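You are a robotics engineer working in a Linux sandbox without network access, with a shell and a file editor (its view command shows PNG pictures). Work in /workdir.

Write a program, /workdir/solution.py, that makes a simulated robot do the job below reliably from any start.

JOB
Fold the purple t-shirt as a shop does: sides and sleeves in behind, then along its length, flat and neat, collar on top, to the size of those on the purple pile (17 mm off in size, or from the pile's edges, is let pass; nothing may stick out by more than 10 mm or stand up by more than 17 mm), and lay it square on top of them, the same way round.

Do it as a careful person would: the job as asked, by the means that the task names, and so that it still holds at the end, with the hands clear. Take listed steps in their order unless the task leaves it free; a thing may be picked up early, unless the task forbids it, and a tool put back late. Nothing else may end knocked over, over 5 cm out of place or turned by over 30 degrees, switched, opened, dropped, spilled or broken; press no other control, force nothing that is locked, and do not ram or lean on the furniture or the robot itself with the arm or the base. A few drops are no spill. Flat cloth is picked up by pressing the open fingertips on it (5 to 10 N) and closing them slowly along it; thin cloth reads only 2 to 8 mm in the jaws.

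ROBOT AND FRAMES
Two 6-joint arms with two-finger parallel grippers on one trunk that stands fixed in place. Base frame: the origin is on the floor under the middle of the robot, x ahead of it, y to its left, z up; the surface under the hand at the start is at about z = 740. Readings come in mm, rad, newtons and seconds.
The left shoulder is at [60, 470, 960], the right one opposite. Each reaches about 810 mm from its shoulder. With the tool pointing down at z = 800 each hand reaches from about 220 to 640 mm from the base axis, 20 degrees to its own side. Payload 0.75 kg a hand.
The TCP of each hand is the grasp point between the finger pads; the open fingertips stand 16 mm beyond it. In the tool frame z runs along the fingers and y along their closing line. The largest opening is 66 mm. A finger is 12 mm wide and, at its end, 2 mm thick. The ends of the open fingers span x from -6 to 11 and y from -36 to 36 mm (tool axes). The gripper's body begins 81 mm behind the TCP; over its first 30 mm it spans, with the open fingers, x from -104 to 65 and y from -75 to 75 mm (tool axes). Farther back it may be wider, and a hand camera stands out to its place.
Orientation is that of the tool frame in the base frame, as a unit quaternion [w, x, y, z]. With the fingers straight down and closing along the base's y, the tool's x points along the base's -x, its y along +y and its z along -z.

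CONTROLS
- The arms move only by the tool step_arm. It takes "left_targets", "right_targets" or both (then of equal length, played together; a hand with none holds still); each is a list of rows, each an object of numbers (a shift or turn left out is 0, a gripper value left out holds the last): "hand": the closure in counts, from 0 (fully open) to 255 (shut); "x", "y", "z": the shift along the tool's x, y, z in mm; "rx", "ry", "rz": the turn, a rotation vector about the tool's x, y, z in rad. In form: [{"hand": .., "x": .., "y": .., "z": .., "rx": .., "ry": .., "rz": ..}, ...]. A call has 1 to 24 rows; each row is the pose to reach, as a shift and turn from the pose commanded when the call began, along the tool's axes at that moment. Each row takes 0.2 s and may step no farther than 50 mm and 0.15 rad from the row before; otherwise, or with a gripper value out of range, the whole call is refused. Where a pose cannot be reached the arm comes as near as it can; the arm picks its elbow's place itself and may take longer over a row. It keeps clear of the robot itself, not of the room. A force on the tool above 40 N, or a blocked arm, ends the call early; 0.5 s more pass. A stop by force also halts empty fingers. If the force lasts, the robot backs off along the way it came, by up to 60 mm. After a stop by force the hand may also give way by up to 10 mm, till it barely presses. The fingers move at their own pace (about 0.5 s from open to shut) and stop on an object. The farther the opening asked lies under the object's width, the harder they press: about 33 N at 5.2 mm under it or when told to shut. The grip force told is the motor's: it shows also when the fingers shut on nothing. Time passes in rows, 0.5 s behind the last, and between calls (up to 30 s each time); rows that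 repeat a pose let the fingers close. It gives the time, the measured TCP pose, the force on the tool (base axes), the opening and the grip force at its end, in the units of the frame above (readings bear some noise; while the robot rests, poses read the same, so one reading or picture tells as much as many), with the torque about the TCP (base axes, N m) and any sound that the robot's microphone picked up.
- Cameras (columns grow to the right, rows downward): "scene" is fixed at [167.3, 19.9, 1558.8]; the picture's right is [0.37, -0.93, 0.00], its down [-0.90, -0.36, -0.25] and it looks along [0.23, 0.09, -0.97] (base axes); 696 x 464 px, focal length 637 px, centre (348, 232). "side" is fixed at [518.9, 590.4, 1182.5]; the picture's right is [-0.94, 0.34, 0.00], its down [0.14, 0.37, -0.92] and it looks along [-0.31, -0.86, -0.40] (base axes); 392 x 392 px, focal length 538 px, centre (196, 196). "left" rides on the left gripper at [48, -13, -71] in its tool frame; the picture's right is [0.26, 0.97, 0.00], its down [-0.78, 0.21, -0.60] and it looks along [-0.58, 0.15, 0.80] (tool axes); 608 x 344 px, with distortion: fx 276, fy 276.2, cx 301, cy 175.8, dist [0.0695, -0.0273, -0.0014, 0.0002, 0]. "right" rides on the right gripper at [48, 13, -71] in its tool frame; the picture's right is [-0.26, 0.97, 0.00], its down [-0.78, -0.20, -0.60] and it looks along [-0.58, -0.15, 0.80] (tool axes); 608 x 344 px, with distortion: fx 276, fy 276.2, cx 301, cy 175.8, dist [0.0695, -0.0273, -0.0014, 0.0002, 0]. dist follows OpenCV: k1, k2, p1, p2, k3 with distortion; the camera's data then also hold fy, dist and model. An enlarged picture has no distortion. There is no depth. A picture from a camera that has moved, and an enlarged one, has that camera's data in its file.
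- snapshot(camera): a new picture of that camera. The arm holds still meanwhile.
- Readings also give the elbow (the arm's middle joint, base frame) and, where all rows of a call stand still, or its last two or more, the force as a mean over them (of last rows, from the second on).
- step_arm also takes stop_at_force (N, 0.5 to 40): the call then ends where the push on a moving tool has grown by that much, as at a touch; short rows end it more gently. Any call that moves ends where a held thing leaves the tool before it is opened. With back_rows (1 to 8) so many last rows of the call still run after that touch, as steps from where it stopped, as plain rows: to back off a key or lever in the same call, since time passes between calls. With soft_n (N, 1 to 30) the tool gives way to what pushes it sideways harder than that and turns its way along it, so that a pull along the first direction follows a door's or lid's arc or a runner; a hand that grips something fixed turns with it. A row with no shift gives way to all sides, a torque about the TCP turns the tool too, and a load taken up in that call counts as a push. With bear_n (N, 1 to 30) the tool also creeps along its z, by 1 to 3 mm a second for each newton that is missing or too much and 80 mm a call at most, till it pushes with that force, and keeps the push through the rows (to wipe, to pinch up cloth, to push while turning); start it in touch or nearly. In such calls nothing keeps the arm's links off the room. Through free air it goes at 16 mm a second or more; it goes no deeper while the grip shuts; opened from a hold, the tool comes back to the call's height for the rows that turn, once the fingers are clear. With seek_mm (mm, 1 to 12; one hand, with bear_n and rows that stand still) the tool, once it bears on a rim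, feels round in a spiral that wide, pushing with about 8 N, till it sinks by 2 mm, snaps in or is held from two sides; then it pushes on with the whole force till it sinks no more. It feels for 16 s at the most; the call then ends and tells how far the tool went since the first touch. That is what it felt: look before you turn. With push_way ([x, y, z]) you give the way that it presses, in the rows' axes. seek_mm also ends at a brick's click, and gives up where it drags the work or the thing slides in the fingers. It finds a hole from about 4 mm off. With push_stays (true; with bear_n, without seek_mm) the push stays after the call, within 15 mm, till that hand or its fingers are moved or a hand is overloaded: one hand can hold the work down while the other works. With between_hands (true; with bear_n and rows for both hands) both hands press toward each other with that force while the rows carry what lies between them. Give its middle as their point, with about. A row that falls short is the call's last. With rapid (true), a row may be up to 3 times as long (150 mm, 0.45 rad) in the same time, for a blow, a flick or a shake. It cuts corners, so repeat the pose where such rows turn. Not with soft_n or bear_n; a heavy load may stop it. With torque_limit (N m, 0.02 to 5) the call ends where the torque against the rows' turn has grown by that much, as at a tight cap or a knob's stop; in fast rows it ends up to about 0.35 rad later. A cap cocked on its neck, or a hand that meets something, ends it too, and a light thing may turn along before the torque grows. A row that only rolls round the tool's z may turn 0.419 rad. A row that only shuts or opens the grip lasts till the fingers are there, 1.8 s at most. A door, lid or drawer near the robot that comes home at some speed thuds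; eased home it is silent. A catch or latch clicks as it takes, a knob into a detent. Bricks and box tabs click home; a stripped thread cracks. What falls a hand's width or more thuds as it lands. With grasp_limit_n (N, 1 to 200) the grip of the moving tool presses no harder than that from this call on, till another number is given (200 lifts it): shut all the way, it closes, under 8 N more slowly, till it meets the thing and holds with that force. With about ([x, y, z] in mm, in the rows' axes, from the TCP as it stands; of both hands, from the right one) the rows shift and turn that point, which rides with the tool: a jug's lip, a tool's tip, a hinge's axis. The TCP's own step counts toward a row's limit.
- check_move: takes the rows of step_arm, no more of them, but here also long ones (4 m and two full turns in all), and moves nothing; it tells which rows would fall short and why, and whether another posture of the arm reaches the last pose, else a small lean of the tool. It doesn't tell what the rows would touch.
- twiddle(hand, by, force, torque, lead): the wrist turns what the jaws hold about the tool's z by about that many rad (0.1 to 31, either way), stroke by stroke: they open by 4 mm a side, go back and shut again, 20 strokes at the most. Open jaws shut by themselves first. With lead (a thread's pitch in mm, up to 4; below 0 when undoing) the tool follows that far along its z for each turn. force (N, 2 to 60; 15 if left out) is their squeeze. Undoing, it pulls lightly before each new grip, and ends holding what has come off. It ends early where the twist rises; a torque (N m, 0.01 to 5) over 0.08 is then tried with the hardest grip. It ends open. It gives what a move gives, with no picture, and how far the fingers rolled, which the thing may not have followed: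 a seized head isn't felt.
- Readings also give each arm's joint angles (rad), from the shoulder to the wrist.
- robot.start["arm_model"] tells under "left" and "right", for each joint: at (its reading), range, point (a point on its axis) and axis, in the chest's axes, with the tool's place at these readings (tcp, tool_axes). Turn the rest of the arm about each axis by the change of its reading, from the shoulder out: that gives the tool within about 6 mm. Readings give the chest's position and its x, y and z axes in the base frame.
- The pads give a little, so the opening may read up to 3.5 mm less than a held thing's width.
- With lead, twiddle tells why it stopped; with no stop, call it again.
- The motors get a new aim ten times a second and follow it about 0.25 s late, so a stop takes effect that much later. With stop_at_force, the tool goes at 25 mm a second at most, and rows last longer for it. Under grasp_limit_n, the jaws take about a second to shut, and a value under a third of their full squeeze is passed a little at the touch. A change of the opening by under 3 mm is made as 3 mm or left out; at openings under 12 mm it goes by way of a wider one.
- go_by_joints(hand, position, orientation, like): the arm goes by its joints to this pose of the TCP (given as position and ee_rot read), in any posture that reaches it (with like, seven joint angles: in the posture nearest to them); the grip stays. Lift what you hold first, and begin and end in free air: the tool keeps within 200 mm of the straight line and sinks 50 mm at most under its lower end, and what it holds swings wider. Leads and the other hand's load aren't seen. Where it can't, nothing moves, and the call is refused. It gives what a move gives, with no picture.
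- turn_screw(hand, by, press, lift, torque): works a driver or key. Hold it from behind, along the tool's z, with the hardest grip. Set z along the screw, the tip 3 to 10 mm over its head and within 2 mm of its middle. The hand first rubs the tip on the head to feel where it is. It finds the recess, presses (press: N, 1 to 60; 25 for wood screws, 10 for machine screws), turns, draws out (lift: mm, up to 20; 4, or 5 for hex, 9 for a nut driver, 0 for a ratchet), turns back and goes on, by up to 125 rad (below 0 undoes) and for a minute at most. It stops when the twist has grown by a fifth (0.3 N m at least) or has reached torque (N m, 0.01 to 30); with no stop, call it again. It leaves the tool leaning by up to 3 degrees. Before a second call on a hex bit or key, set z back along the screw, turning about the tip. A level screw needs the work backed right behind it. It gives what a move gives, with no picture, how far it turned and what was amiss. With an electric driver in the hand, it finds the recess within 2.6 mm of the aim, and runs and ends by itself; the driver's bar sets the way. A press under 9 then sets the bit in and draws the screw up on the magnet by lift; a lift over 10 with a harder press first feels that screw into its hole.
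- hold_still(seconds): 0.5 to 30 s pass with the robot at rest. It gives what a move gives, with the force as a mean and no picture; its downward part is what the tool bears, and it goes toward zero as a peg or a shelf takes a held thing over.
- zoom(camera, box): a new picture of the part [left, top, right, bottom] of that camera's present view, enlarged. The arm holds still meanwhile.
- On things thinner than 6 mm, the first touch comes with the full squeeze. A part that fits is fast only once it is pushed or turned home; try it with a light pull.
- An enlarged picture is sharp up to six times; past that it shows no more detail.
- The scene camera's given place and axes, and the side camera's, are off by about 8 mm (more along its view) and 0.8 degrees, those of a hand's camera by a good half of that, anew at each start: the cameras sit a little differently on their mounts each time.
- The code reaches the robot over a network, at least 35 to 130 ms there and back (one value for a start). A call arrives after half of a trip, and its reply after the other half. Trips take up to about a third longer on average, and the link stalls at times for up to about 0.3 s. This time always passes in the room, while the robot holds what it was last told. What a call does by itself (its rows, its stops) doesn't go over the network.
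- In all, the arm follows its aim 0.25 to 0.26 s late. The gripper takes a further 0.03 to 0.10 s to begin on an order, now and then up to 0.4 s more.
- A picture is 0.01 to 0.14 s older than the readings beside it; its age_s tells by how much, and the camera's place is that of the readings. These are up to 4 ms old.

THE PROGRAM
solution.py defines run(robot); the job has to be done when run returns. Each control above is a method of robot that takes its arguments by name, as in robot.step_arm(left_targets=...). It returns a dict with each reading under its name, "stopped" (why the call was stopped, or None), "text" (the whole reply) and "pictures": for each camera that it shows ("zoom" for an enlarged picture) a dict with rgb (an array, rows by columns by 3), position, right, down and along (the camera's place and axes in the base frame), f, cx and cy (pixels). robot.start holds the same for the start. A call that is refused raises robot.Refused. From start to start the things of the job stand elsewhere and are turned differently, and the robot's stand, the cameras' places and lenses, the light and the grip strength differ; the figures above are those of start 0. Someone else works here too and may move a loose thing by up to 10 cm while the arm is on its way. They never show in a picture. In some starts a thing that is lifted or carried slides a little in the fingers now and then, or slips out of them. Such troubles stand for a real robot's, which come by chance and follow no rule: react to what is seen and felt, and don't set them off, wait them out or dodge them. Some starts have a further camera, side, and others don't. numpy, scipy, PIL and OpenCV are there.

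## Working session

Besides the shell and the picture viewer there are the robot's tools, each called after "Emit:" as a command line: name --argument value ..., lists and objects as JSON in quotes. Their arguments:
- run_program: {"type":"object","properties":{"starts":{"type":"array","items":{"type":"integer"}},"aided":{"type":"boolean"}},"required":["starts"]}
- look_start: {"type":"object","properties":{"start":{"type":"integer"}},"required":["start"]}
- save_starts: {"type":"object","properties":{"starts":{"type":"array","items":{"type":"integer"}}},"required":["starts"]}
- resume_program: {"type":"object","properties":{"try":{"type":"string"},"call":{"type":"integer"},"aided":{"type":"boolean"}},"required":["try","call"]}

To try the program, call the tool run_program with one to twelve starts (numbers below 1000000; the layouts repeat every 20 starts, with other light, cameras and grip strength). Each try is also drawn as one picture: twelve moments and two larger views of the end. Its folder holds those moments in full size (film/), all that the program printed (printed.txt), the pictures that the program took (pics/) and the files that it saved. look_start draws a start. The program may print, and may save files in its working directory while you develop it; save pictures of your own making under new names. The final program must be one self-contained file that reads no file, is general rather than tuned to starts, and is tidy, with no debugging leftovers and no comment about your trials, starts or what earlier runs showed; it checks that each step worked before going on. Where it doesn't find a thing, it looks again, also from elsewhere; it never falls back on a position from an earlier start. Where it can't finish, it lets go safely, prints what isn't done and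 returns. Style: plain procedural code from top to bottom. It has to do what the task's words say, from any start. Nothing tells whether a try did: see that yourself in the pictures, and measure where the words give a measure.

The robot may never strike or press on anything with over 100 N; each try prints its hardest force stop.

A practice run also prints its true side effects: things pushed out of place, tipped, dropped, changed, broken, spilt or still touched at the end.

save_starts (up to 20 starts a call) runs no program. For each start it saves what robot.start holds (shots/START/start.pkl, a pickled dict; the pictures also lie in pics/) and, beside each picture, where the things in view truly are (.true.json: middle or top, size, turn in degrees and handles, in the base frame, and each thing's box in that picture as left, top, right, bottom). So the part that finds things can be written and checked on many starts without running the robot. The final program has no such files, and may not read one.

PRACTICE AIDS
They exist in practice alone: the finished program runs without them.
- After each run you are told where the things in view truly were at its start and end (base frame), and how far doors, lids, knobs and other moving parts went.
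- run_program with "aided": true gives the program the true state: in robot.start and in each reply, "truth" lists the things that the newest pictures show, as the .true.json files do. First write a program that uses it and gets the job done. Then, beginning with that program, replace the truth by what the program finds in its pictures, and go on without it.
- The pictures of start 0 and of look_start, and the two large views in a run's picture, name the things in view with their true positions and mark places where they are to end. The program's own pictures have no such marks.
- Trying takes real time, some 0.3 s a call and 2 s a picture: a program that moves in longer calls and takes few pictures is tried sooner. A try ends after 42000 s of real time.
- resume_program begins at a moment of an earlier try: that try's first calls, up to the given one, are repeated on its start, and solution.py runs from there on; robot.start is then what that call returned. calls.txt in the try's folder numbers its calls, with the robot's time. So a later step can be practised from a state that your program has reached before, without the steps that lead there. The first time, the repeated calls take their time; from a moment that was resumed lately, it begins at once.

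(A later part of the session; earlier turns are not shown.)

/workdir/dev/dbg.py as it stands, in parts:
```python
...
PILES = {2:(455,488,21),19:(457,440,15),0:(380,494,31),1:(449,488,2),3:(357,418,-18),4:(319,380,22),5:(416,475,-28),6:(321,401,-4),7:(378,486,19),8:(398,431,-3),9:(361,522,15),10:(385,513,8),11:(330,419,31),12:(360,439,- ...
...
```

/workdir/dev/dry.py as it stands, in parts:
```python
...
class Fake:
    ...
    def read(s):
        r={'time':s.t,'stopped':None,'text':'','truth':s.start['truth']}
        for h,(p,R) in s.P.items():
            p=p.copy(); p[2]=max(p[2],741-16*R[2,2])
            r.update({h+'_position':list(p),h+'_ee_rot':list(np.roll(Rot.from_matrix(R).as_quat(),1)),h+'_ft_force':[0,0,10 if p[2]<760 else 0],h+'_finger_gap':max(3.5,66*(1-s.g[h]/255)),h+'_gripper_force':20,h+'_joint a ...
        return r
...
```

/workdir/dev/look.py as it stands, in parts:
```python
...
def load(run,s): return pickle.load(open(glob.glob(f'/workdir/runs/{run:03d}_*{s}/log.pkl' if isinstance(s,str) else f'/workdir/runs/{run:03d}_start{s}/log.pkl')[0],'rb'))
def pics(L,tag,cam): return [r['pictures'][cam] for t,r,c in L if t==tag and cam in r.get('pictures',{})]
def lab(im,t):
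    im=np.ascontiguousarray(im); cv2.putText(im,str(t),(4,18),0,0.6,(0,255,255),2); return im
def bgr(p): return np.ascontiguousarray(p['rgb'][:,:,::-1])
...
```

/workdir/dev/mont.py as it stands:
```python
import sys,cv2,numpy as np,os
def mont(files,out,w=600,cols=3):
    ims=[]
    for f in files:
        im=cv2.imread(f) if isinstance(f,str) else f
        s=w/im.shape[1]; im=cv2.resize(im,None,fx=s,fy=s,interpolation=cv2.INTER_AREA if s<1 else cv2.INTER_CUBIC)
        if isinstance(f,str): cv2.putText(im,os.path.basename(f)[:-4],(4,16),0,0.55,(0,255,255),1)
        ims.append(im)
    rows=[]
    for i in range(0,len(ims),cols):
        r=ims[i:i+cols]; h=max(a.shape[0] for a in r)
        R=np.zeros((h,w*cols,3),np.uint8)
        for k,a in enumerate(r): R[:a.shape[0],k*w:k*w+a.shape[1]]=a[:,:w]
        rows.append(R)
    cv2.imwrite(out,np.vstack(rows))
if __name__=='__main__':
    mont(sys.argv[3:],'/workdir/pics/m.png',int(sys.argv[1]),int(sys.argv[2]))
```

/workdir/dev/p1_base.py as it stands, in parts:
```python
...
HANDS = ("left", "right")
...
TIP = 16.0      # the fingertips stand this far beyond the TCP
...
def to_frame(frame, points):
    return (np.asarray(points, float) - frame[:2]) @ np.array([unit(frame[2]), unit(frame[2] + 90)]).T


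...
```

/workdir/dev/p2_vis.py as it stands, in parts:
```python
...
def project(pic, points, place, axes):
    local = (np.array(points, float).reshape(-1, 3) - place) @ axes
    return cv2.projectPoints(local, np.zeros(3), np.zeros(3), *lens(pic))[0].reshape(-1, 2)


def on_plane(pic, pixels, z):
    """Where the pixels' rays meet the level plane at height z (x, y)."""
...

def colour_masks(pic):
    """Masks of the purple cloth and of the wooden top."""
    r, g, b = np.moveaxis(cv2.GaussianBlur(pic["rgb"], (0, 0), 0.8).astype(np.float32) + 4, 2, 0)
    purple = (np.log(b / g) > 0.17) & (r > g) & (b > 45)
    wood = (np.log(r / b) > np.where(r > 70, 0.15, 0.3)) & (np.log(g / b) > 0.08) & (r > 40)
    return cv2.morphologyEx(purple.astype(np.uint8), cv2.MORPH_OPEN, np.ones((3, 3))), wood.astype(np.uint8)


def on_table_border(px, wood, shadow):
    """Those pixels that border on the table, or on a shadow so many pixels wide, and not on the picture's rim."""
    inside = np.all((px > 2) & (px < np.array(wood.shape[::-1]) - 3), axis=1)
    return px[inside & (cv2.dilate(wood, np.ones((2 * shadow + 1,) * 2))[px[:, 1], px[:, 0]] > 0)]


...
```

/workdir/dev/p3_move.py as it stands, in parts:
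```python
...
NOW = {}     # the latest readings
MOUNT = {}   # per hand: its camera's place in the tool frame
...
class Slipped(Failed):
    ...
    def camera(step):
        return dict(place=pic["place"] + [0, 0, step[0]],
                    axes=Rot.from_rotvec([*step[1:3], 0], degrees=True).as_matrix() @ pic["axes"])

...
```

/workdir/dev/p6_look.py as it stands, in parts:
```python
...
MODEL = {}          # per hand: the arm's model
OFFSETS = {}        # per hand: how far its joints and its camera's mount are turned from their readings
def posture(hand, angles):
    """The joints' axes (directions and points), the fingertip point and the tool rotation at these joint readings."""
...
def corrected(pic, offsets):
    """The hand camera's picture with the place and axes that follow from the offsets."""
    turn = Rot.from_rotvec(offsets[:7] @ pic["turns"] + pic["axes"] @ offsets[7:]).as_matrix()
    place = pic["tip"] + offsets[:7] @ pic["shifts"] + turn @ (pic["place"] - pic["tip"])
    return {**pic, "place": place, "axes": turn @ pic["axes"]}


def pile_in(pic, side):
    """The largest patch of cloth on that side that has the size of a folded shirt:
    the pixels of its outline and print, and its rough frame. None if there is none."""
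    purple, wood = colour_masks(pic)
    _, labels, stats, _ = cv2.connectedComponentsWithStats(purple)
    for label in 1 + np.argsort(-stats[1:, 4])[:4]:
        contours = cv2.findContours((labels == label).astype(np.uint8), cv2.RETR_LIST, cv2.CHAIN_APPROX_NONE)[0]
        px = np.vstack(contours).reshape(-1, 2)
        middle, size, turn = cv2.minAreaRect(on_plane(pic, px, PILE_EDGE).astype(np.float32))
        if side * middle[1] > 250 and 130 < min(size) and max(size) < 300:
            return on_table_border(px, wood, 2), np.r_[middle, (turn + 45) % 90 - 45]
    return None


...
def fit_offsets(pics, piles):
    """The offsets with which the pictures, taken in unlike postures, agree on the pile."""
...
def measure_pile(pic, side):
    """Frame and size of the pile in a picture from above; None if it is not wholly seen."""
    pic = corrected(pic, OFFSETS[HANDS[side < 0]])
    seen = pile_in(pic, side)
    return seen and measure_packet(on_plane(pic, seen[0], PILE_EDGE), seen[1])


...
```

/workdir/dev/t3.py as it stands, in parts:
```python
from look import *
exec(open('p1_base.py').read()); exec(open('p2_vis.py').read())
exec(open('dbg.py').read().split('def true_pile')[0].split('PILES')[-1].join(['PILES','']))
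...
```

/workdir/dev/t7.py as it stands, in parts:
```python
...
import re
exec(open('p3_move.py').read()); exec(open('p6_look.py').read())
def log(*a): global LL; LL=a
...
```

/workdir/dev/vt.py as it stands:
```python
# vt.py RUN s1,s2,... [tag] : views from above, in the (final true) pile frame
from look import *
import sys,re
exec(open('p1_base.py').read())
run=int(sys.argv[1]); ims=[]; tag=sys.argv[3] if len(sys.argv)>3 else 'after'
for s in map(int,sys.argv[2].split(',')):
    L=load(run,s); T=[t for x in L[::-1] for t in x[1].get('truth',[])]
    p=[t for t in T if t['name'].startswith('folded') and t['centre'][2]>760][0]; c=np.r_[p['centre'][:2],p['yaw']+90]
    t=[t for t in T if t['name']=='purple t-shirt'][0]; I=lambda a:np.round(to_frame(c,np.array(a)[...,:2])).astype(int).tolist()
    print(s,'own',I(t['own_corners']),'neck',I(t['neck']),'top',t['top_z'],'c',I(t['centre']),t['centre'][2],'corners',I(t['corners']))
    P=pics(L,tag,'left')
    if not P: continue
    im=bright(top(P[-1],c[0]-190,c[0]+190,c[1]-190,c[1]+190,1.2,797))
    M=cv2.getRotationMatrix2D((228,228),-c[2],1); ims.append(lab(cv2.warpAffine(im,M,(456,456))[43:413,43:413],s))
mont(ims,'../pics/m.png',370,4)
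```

View /workdir/pics/m.png

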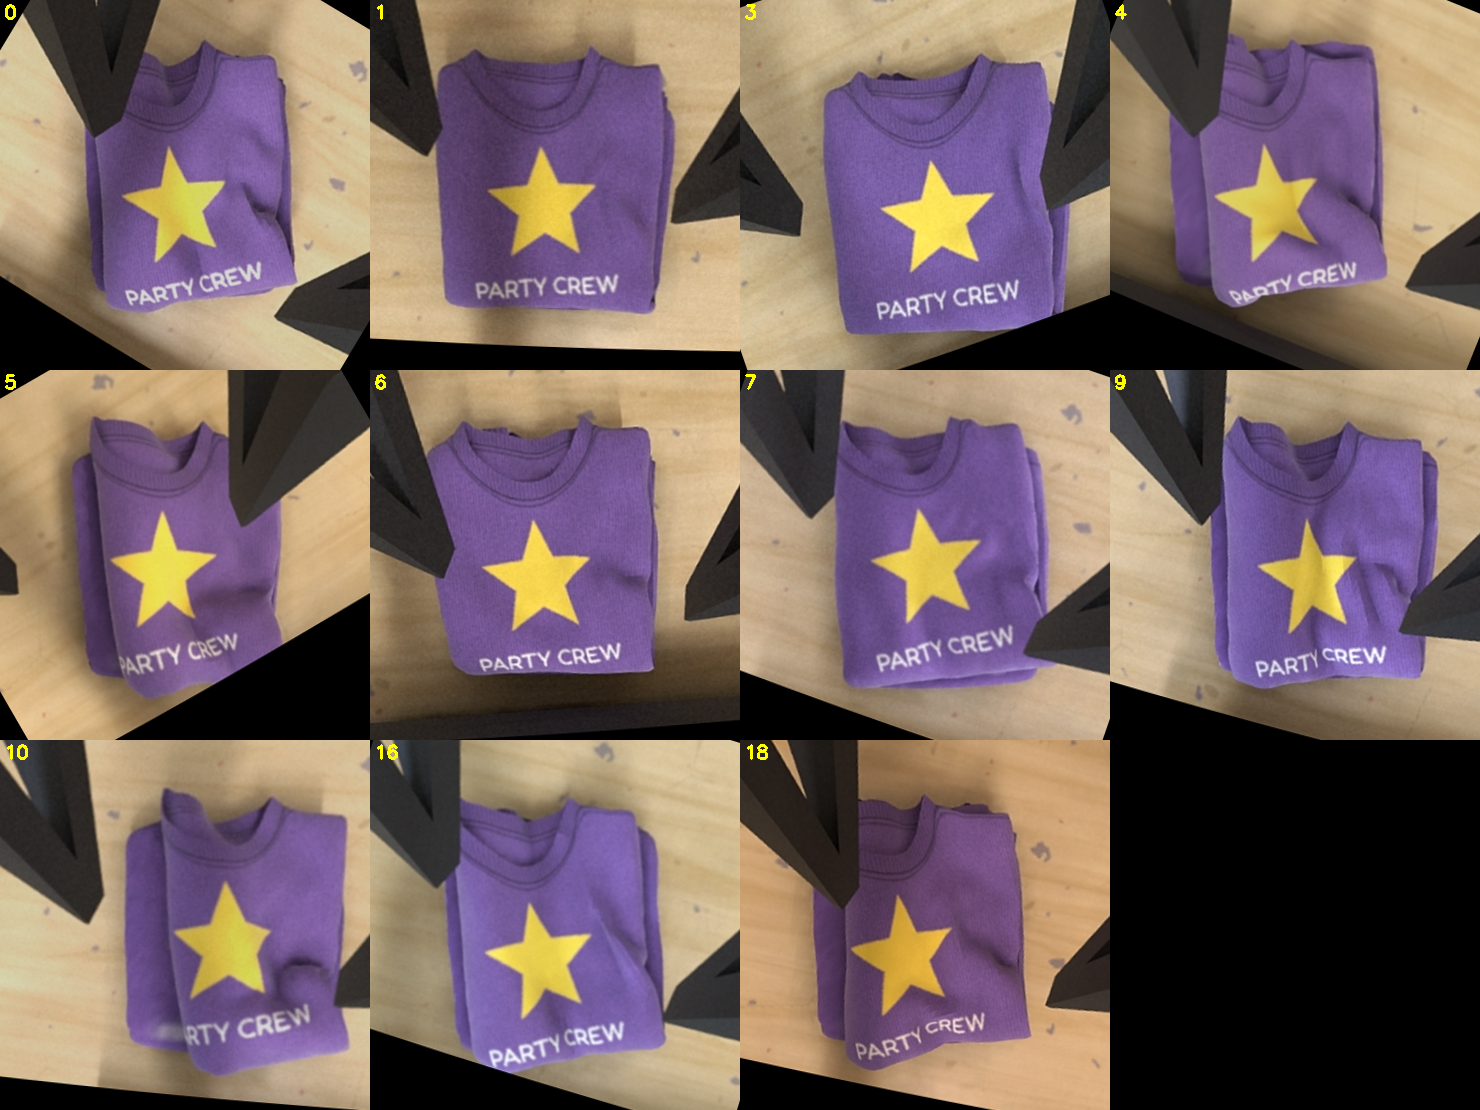

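```bash
cd /workdir/dev
for s in 0 1 3 4 5 6 7 9 10 16 18; do echo "== $s $(grep -E '^(pile|again|packet|held \[|error|scoop|fit)' ../runs/027_start$s/out.txt | grep -v '^held.*\] \[.*\] \[.*\] \[' | tr '\n' ' ' | sed 's/\.[0-9]//g' | cut -c1-420)"; done
python3 - <<'EOF'
from look import *
for s in (5,10):
    L=load(27,s); last=None
    for t,r,c in L:
        p=[x['centre'][:2] for x in r.get('truth',[]) if x['name'].startswith('folded') and x['centre'][2]>760]
        if p and p!=last: print(s,t,r.get('time'),p); last=p
EOF
grep -E "turn_onto|draw_out" ../runs/027_start5/out.txt | cut -c1-160; grep -E "turn_onto" ../runs/027_start10/out.txt | cut -c1-160; grep -B3 -A3 STOP ../runs/027_start3/out.txt | cut -c1-250
```

```text
== 0 fit [-0, -1, -0, 0, 1, 1, 0, 0, 0, 0] 1 pile [374, 490, 31] [217, 175] 6 packet [380, 4, 0] [217, 180] again [373, 490, 31] [216, 175] error [-22, 3] [370, 120, 734] scoop [-0, 1] 741 held [6, 37] [217, 180] 7 
== 1 fit [0, -1, 0, -0, -0, 0, 2, 0, -0, -0] 1 pile [455, 489, 3] [221, 180] 6 packet [382, 22, -2] [222, 184] packet [378, 22, -1] [228, 183] again [456, 489, 3] [221, 180] error [-2, 7] [373, 145, 741] scoop [2, 1] 745 held [8, 37] [228, 183] 8 
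== 3 fit [0, -1, -0, 0, -4, -2, -2, 0, 0, 0] 0 pile [365, 427, -16] [218, 179] 6 packet [392, 4, -1] [230, 186] again [365, 427, -16] [219, 177] error [25, 9] [383, 130, 752] scoop [2, 1] 755 held [3, 39] [230, 186] 8 
== 4 fit [0, -0, 0, -0, 4, -0, -0, 0, 0, 0] 0 pile [319, 370, 22] [217, 174] 6 again left again left packet [376, 24, 3] [212, 187] packet [373, 23, 3] [216, 186] again [317, 369, 21] [215, 174] error [-28, -16] [355, 142, 737] scoop [-0, -0] 740 held [5, 39] [216, 186] 7 
== 5 fit [-0, -1, 0, -0, 0, 0, -2, 0, 0, 0] 0 pile [419, 474, -28] [221, 180] 6 packet [384, 2, -2] [228, 189] again [419, 474, -28] [221, 180] error [-5, 1] [378, 126, 741] scoop [-1, -1] 742 held [6, 39] [228, 189] 7 
== 6 fit [-0, -0, 0, 0, 0, 0, 0, 0, -0, -0] 0 pile [317, 397, -3] [216, 175] 6 packet [384, -9, 2] [216, 181] packet [381, -9, 2] [223, 180] again [316, 397, -3] [215, 175] error [-12, -0] [366, 108, 739] scoop [0, 1] 741 held [6, 36] [223, 180] 8 
== 7 fit [0, 0, -0, -0, -2, -0, 0, 0, 0, 0] 1 pile [380, 488, 21] [215, 176] 6 packet [391, 5, 1] [227, 182] again [381, 489, 21] [216, 175] error [-1, 5] [377, 122, 745] scoop [-3, 6] 750 held [9, 38] [227, 182] 7 
== 9 fit [-0, -1, 0, 0, -1, 0, 2, 0, -0, -0] 0 pile [359, 524, 16] [219, 178] 6 packet [382, 0, 2] [220, 185] packet [380, 0, 2] [226, 184] again [359, 523, 16] [218, 177] error [-1, 5] [364, 120, 740] scoop [-1, 7] 740 held [11, 41] [226, 184] 8 
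== 10 fit [0, -1, 0, 0, -3, -0, 5, 0, 0, 0] 1 pile [386, 521, 9] [218, 180] 6 packet [393, 7, 0] [229, 185] again [386, 521, 9] [218, 177] error [16, 10] [382, 127, 747] scoop [-1, 1] 748 held [6, 36] [229, 185] 8 
== 16 fit [0, -0, -0, -0, 0, -1, -1, 0, 0, 0] 0 pile [384, 401, 19] [217, 176] 6 packet [377, 18, -3] [218, 183] packet [374, 18, -2] [222, 183] again [384, 401, 19] [217, 177] error [-2, 1] [371, 139, 745] scoop [0, 1] 749 held [8, 39] [222, 183] 7 
== 18 fit [-0, -0, 0, -1, 3, 1, 0, 0, -0, -0] 0 pile [465, 499, 11] [219, 177] 6 packet [379, 26, 1] [217, 187] packet [376, 25, 1] [223, 187] again [466, 499, 11] [219, 177] error [-21, -8] [362, 146, 736] scoop [-3, -1] 736 held [4, 40] [223, 187] 7 
5 move 1.8 [[416.0, 475.0]]
5 move 138.8 [[378.0, 433.0]]
10 move 1.8 [[385.0, 513.0]]
10 move 129.3 [[385.0, 522.0]]
  t=134.3 _run_code>turn_onto_pile | l [403.8, 441.3, 792.6] e=[1.8, -0.2, -0.6] F=[-4, 4, 6] g=7.2
  t=135.1 turn_onto_pile>make_up | l [403.4, 440.4, 789.0] e=[3.5, 1.5, 1.7] F=[-3, 7, 9] g=7.3
  t=136.4 turn_onto_pile>draw_out | l [404.2, 441.2, 794.7] e=[1.5, -3.0, -4.1] F=[4, -6, -8] g=32.2
  t=138.8 turn_onto_pile>draw_out | l [346.0, 368.3, 854.0] e=[3.2, -2.1, -4.9] F=[5, -5, -10] g=32.3
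  t=129.3 _run_code>turn_onto_pile | l [379.7, 485.2, 788.7] e=[-3.0, -0.9, 0.0] F=[-7, 5, 5] g=8.2
  t=130.1 turn_onto_pile>make_up | l [382.8, 483.9, 786.3] e=[-2.9, -1.8, -0.0] F=[-10, 4, 7] g=8.3
  t=131.5 turn_onto_pile>draw_out | l [384.7, 487.9, 791.9] e=[-1.2, -4.0, -5.9] F=[8, -5, -7] g=32.1
  t=133.9 turn_onto_pile>draw_out | l [388.6, 399.9, 851.2] e=[-2.2, 2.9, -6.7] F=[-1, 1, -7] g=32.3
hem -1.0 1.7 1.0 62.4 56.6
  t=82.3 fold_length>pinch | l [252.4, 62.6, 761.7] e=[2.3, -4.0, 5.7] F=[2, -2, 5] g=48.1 | r [252.8, -48.4, 760.7] e=[2.7, 2.0, 4.7] F=[2, 1, 5] g=48.1
  t=83.5 fold_length>pinch | l [252.7, 63.7, 751.0] e=[4.8, -6.9, 17.8] F=[-2, 9, 27] g=49.5 | r [253.4, -46.7, 746.3] e=[6.0, 5.6, 13.6] F=[-2, -4, 17] g=47.6
  t=84.3 fold_length>pinch | l [251.3, 61.9, 751.2] e=[-6.3, -3.7, 18.0] F=[4, -6, -2] g=43.7 | r [256.2, -43.3, 747.8] e=[-0.5, 3.1, 15.1] F=[4, 5, 1] g=9.4 STOP stopped in row 2 (left hand): the force on the tool passed its limit at 46 N (the readi
  t=85.3 fold_length>pinch | l [256.9, 58.3, 751.7] e=[-0.7, -7.3, 18.4] F=[-9, 10, 23] g=3.9 | r [257.9, -40.3, 747.5] e=[1.2, 6.1, 14.7] F=[-6, -9, 19] g=3.9
held [19.5, 41.0] [21.4, -39.9] [5.6, 12.2] [1.0, -5.7]
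  t=87.4 _run_code>fold_length | l [236.8, 61.3, 880.8] e=[0.4, 1.5, -5.9] F=[6, -11, -5] g=3.9 | r [237.0, -48.1, 879.8] e=[-0.5, -2.6, -6.9] F=[7, 10, -4] g=3.9
```

```bash
cd /workdir/dev; python3 - <<'EOF'
from look import *
L=load(27,17); P=pics(L,'look_at','left')
print(len(P))
mont([lab(bgr(p),i) for i,p in enumerate(P[:8])],'../pics/m.png',380,4)
EOF
grep -E "^(fit|pile)" ../runs/027_start17/out.txt
```

```text
18
fit [-0.0, -0.8, -0.0, 0.8, 0.7, 0.6, 0.1, 0.2, -0.2, -0.1] 0.8
fit [-0.0, -0.8, 0.0, 0.6, 0.7, 0.6, 0.8, 0.3, -0.8, -0.1] 0.9
fit [-0.0, -0.3, -0.0, 0.2, 1.1, 0.9, 0.8, 0.3, -0.4, -0.2] 0.9
```

View /workdir/pics/m.png

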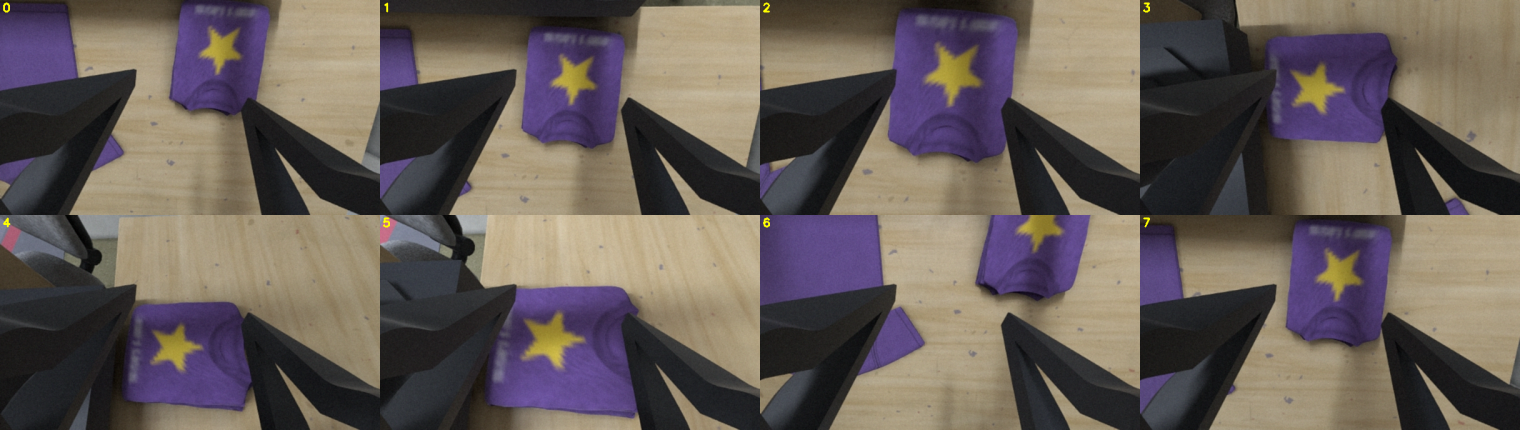

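```bash
cd /workdir/dev; python3 vi.py 27:1 27:6 27:3 >/dev/null; grep -h "^#packet" ../runs/027_start{1,6,3,4,9,16,18}/out.txt | sed 's/.*top/top/' | cut -c1-40 | tr '\n' ';'; python3 - <<'EOF'
from look import *
L=load(27,17); p=pics(L,'look_at','left')[1]
print(cv2.GaussianBlur(p['rgb'],(0,0),0.8)[28:62:2,310].tolist())
print(cv2.GaussianBlur(p['rgb'],(0,0),0.8)[[130,150,200,220],[200,150,430,480]].tolist())
EOF
```

```text
top 782.0 c [368.0, 27.0, 752.0] corners;top 782.0 c [365.0, 26.0, 751.0] corners;top 783.0 c [369.0, -9.0, 752.0] corners;top 784.0 c [368.0, -9.0, 751.0] corners;top 775.0 c [379.0, 6.0, 751.0] corners ;top 778.0 c [362.0, 23.0, 752.0] corners;top 775.0 c [361.0, 22.0, 751.0] corners;top 782.0 c [365.0, 1.0, 752.0] corners ;top 782.0 c [364.0, 1.0, 751.0] corners ;top 780.0 c [364.0, 21.0, 752.0] corners;top 774.0 c [362.0, 21.0, 751.0] corners;top 779.0 c [365.0, 27.0, 752.0] corners;top 777.0 c [363.0, 26.0, 751.0] corners;[[19, 16, 12], [17, 14, 7], [18, 15, 10], [21, 19, 13], [24, 22, 15], [26, 22, 17], [26, 22, 17], [27, 23, 20], [34, 26, 36], [39, 29, 49], [37, 28, 53], [40, 30, 57], [49, 39, 67], [60, 48, 78], [71, 62, 87], [80, 73, 94], [82, 76, 96]]
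[[40, 37, 39], [32, 33, 34], [29, 28, 30], [42, 43, 42]]
```

View /workdir/pics/m.png

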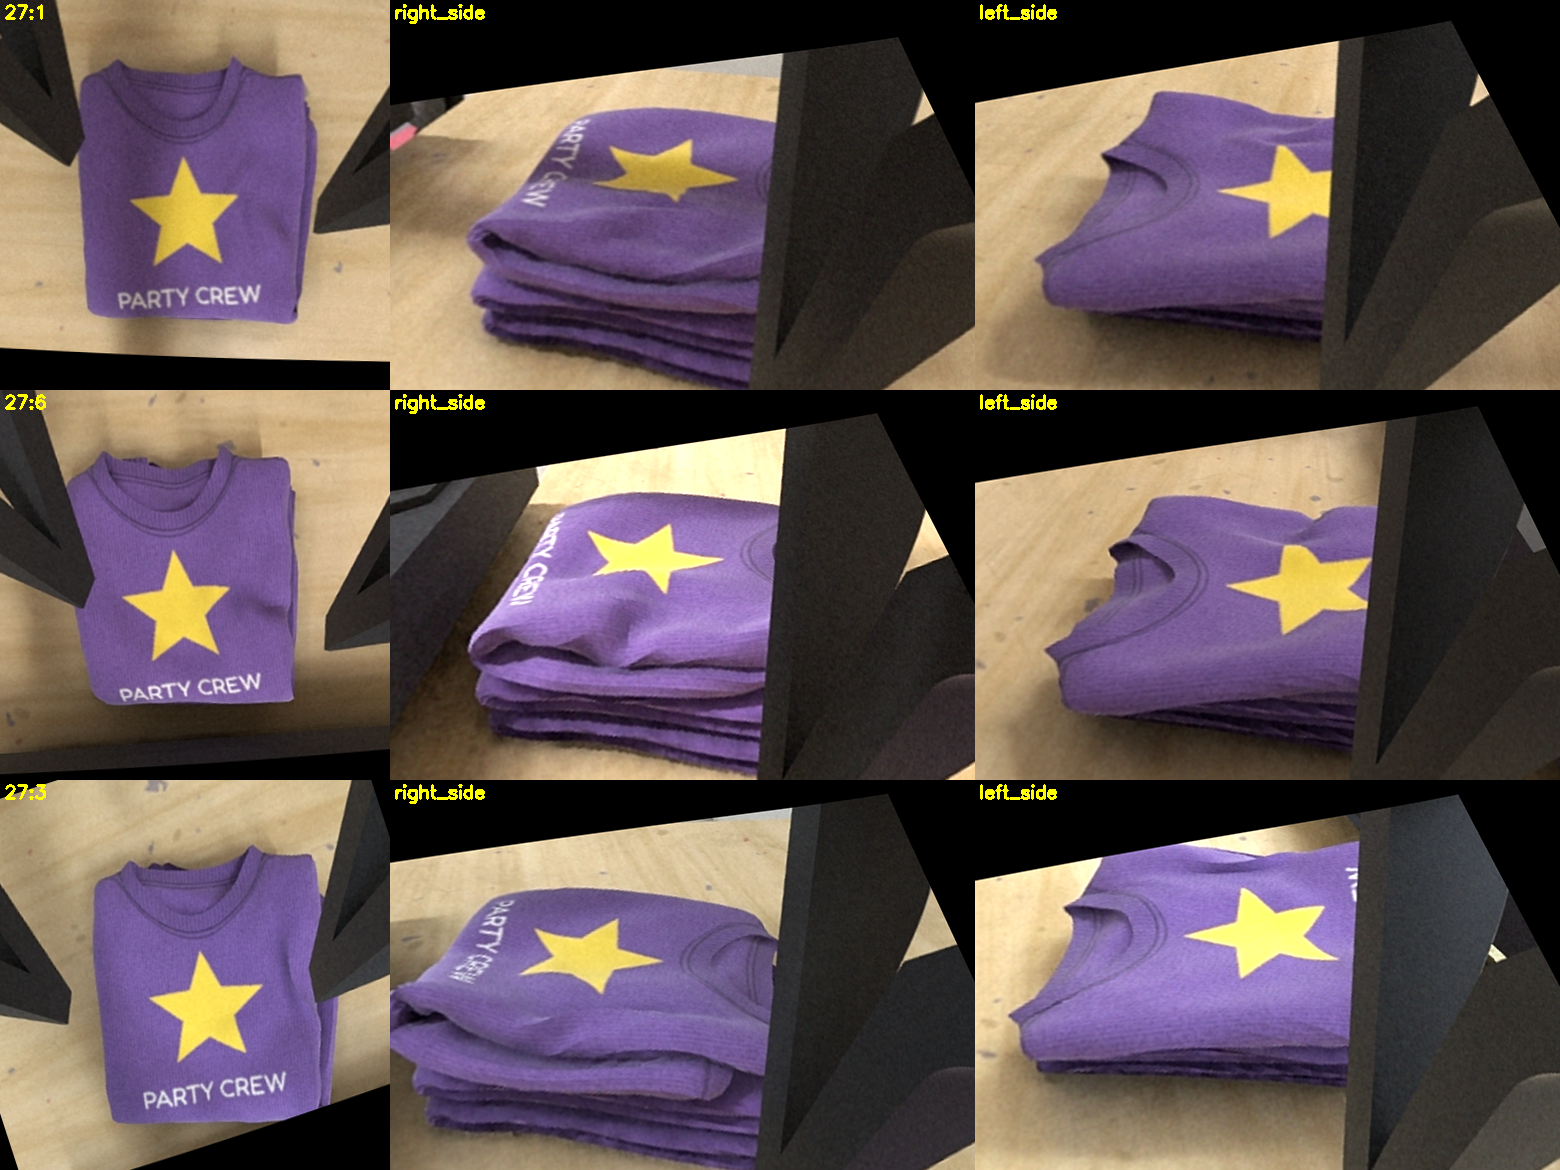

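```bash
cd /workdir/dev; python3 - <<'EOF'
s=open('p2_vis.py').read()
s=s.replace("def colour_masks(pic):","def colour_masks(pic, darkest=40):").replace("& (np.log(g / b) > 0.08) & (r > 40)","& (np.log(g / b) > 0.08) & (r > darkest)")
open('p2_vis.py','w').write(s)
s=open('p6_look.py').read()
s=s.replace('''    purple, wood = colour_masks(pic)
    _, labels''','''    purple, wood = colour_masks(pic, darkest=18)
    wood = cv2.morphologyEx(wood, cv2.MORPH_OPEN, np.ones((3, 3)))
    _, labels''').replace("on_table_border(px, wood, 2)","on_table_border(px, wood, 3)")
open('p6_look.py','w').write(s)
EOF
cat > t8.py <<'EOF'
from look import *
for f in ('p1_base','p2_vis','p3_move','p6_look'): exec(open(f+'.py').read())
exec(open('dbg.py').read().split('def top_z')[0].split('PILES')[-1].join(['PILES','']))
np.set_printoptions(suppress=True,linewidth=200,precision=1)
def log(*a): global LL; LL=a
NOW.update({'chest position':[0,0,960],'chest axes':np.eye(3)}); ims=[]
for s in map(int,sys.argv[2].split(',')):
    L=load(int(sys.argv[1]),s); W=[]; MODEL.update(pickle.load(open(f'/workdir/shots/{s%20}/start.pkl','rb'))['arm_model'])
    for t,r,_ in L:
        if 'left_joint angles' in r: q=r['left_joint angles']
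        if t=='look_at' and 'left' in r.get('pictures',{}) and 'place' in r['pictures']['left']: W.append({**r['pictures']['left'],**posture('left',q)})
    V=W[1:6]+W[:1]; V=[p for p in V if pile_in(p,1)]
    OFFSETS['left']=fit_offsets(V,[pile_in(p,1) for p in V]); m=measure_pile(V[0],1)
    print(s,len(V),m and (m[0]-PILES[s%20],m[1]),LL[1],round(LL[2],1))
    im=bgr(V[0])
    for x,y in pile_in(V[0],1)[0]: im[y,x]=(0,255,0)
    ims.append(lab(im[:260,130:480],s))
mont(ims,'../pics/m.png',260,6)
EOF
python3 t8.py 27 0,1,3,4,5,6,7,9,10,16,17,18
```

```text
0 6 (array([-5.9, -3. ,  0.4]), array([217. , 175.8])) [-0.  -1.   0.   0.6  1.   1.5 -0.1  0.2  0.1  0.1] 0.9
1 6 (array([5.9, 1.5, 1.6]), array([221.6, 179.6])) [ 0.  -1.2  0.  -0.4 -0.9  0.1  2.6  0.5 -0.6 -0.2] 0.9
3 6 (array([7.6, 8.7, 1. ]), array([217.9, 178.9])) [ 0.  -1.  -0.   0.1 -4.3 -1.9 -2.6  0.4  0.8  0.1] 0.8
4 6 (array([ 0.2, -9.1, -0. ]), array([217.1, 174.2])) [ 0.  -0.1 -0.  -0.3  4.6 -0.  -0.9  0.5  0.1  0.1] 0.7
5 6 (array([ 4.7, -1.4, -0.7]), array([221.7, 180.7])) [-0.  -1.3  0.  -0.7  0.4  0.9 -2.4  0.5  0.2  0.2] 0.9
6 6 (array([-4.9, -2.7,  0.9]), array([215.5, 174.7])) [-0.  -0.4  0.   0.5  0.7  0.4  0.3  0.5 -0.4 -0.1] 0.7
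7 6 (array([2.9, 2.2, 2.1]), array([214.6, 175.2])) [ 0.   0.1 -0.  -0.1 -2.1 -1.  -0.2  0.1  0.2  0.1] 1.0
9 6 (array([-1.2,  1.9,  1.4]), array([218.7, 178.4])) [-0.  -0.9  0.   0.1 -1.5  0.5  2.3  0.5 -0.2 -0.1] 0.9
10 6 (array([-0. ,  8.3,  1.7]), array([217.3, 178.8])) [ 0.  -1.3  0.   0.6 -3.9 -1.   5.5  0.4  0.   0. ] 0.9
16 6 (array([ 7.7, -3.5,  1. ]), array([217.5, 176.5])) [ 0.  -0.4  0.  -0.3  0.7 -1.6 -1.6  0.5  0.3  0.2] 0.8
17 6 (array([-6.5, -0.4,  0.3]), array([214.8, 176.5])) [-0.  -1.1 -0.   0.9  0.7  0.6  0.1  0.2 -0.2 -0.1] 0.7
18 6 (array([  4. , -16. ,  -4.8]), array([223.3, 169. ])) [-0.  -0.3 -0.  -1.3  3.3  1.4  0.9  0.3 -0.1 -0.1] 0.9
```

View /workdir/pics/m.png

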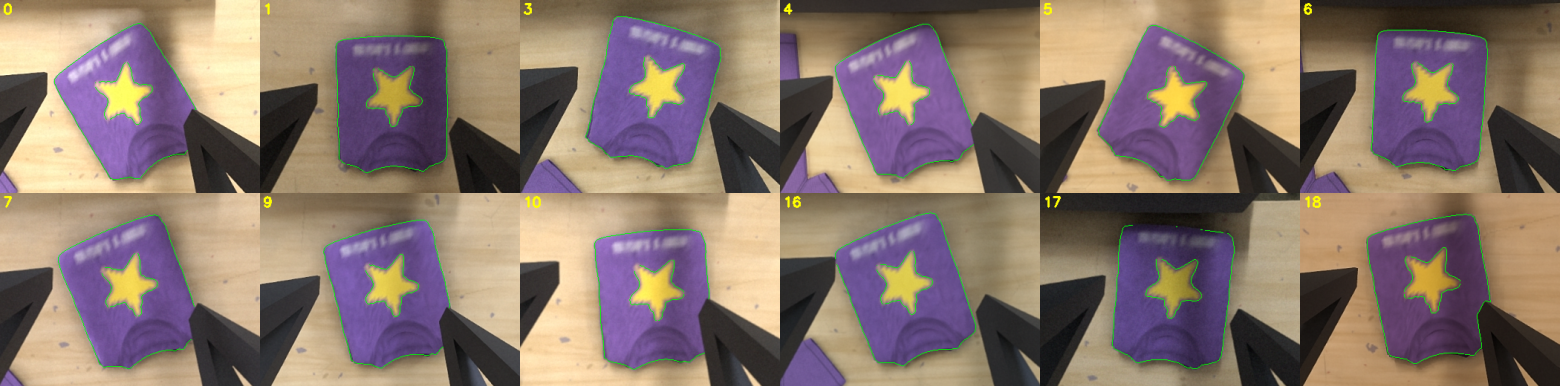

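```bash
cd /workdir/dev; python3 - <<'EOF'
s=open('p6_look.py').read()
s=s.replace('''def pile_in(pic, side):''','''def finger_mask(pic, hand):
    """Mask of the open fingers, with a margin, in a picture of their hand's camera."""
    mask = np.zeros(pic["rgb"].shape[:2], np.uint8)
    finger = np.array([(x, y, z) for z, xs, ys in ((TIP + 2, (-6, 8), (31, 37)), (-35, (-22, 18), (31, 52))) for x in xs for y in ys])
    for side in (1, -1):
        corners = project(pic, finger * [1, side, 1], MOUNT[hand], pic["tool"].T @ pic["axes"])
        cv2.fillConvexPoly(mask, cv2.convexHull(corners.astype(np.int32)), 1)
    return cv2.dilate(mask, np.ones((7, 7)))


def pile_in(pic, side):''')
s=s.replace("    wood = cv2.morphologyEx(wood, cv2.MORPH_OPEN, np.ones((3, 3)))\n","    wood[finger_mask(pic, HANDS[side < 0]) > 0] = 0\n")
open('p6_look.py','w').write(s)
s=open('t8.py').read()
s=s.replace("    V=W[1:6]","    import re; MOUNT['left']=np.array(eval(re.search(r'mount left (\\[.*?\\])',open(f'../runs/{int(sys.argv[1]):03d}_start{s}/out.txt').read())[1]))\n    V=W[1:6]")
s=s.replace("    ims.append(lab(im[:260,130:480],s))","    cv2.drawContours(im,cv2.findContours(finger_mask(V[0],'left'),0,1)[0],-1,(0,0,255),1); ims.append(lab(im[:300,100:520],s))")
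open('t8.py','w').write(s)
EOF
python3 t8.py 27 0,5,10,16,17,18
```

```text
0 6 (array([-6.4, -2.9,  0.5]), array([216.3, 176.1])) [-0.  -1.   0.   0.6  1.   1.5 -0.1  0.3  0.1  0.1] 0.9
5 6 (array([ 3.3,  0.8, -0.7]), array([220.7, 179.8])) [ 0.  -1.4  0.  -0.3  0.   0.6 -2.5  0.5  0.1  0.1] 0.9
10 6 (array([1.5, 7.7, 1.8]), array([218.9, 180. ])) [ 0.  -1.6  0.   0.4 -3.8 -0.9  5.6  0.6  0.   0. ] 1.0
16 6 (array([ 5.5, -4.4,  1. ]), array([215.3, 175. ])) [ 0.  -0.   0.  -0.1  0.9 -1.7 -2.   0.4  0.7  0.1] 0.9
17 6 (array([-7.1, -0.8,  0.2]), array([214.7, 176.2])) [-0.  -0.7 -0.   0.6  0.7  0.8  0.   0.1 -0.2 -0.1] 0.8
18 6 (array([  4.1, -16.7,  -5.3]), array([223.9, 167.6])) [-0.  -0.2 -0.  -1.4  3.3  1.5  0.9  0.3 -0.1 -0.1] 0.9
```

View /workdir/pics/m.png

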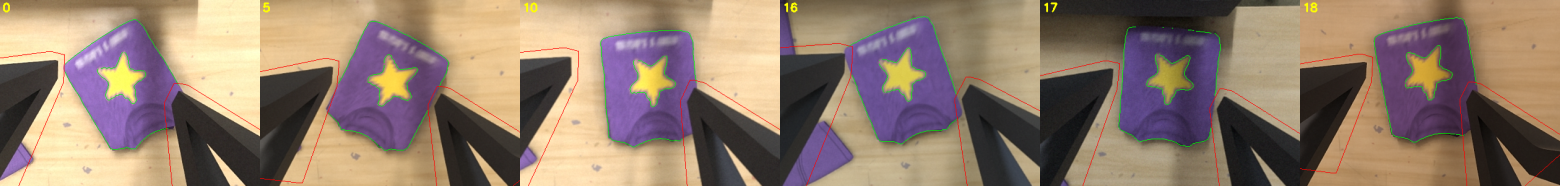

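```bash
cd /workdir/dev; cat >> t8.py <<'EOF'
if len(sys.argv)>3:
    p=corrected(V[0],OFFSETS['left']); px,f=pile_in(p,1); P=to_frame(f,on_plane(p,px,774)); print(f)
    im=np.zeros((300,300,3),np.uint8)
    for x,y in P: im[int(150-x),int(150-y)]=255
    cv2.imwrite('../pics/m.png',cv2.resize(im,None,fx=2,fy=2))
EOF
python3 t8.py 27 18 1
```

```text
18 6 (array([  4.1, -16.7,  -5.3]), array([223.9, 167.6])) [-0.  -0.2 -0.  -1.4  3.3  1.5  0.9  0.3 -0.1 -0.1] 0.9
[466.  499.7  10.4]
```

View /workdir/pics/m.png

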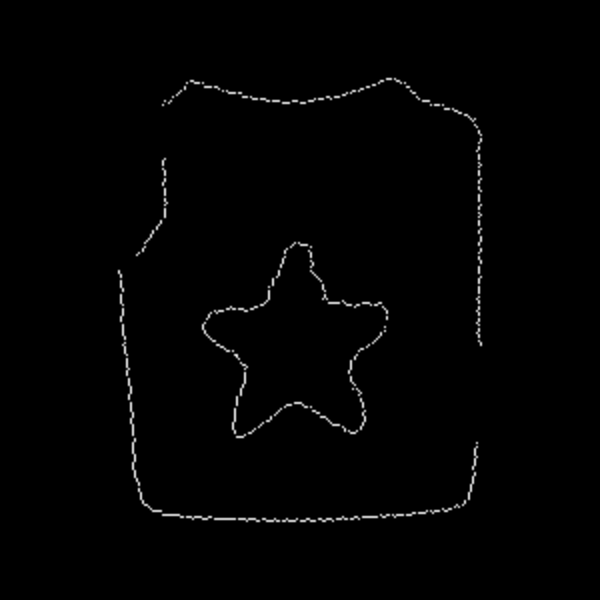

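```bash
cd /workdir/dev; grep -h "^mount" ../runs/027_start*/out.txt | paste - - ; python3 - <<'EOF'
from look import *
for f in ('p1_base','p2_vis','p3_move','p6_look'): exec(open(f+'.py').read())
import re
ims=[]
for s in (18,10):
    L=load(27,s); p=pics(L,'look_at','left')[1]; MOUNT['left']=np.array(eval(re.search(r'mount left (\[.*?\])',open(f'../runs/027_start{s}/out.txt').read())[1]))
    q=[r for t,r,c in L if t=='move'][0]
    for t,r,c in L:
        if 'left_ee_rot' in r: R=Rot.from_quat(np.roll(r['left_ee_rot'],-1)).as_matrix()
        if r.get('pictures',{}).get('left') is p: break
    p['tool']=R; im=bgr(p); cv2.drawContours(im,cv2.findContours(finger_mask(p,'left'),0,1)[0],-1,(0,0,255),1); ims.append(im)
mont(ims,'../pics/m.png',608,2)
EOF
```

```text
mount left [45.7, -9.0, -67.4] 0.5	mount right [50.2, 7.3, -78.5] 1.1
mount left [49.2, -13.6, -66.9] 0.4	mount right [45.1, 11.4, -66.3] 1.2
mount left [44.8, -6.0, -67.1] 0.1	mount right [42.7, 14.9, -71.4] 0.9
mount left [40.5, -12.6, -66.0] 0.9	mount right [43.3, 10.6, -67.5] 0.7
mount left [50.3, -15.8, -71.4] 0.7	mount right [50.1, 13.0, -73.5] 1.3
mount left [51.2, -10.8, -78.7] 1.3	mount right [46.7, 11.0, -68.0] 0.7
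mount left [43.9, -12.1, -71.4] 0.7	mount right [50.0, 15.3, -69.4] 0.3
mount left [45.3, -12.3, -64.9] 0.2	mount right [46.7, 9.5, -68.8] 0.5
mount left [50.5, -14.8, -74.5] 0.3	mount right [52.1, 18.1, -77.6] 0.3
mount left [45.0, -11.8, -70.6] 0.5	mount right [48.1, 13.6, -69.8] 0.7
mount left [45.5, -11.5, -66.6] 0.4	mount right [48.0, 11.9, -73.1] 0.7
mount left [53.7, -12.2, -76.6] 0.4	mount right [48.3, 9.7, -67.7] 0.2
```

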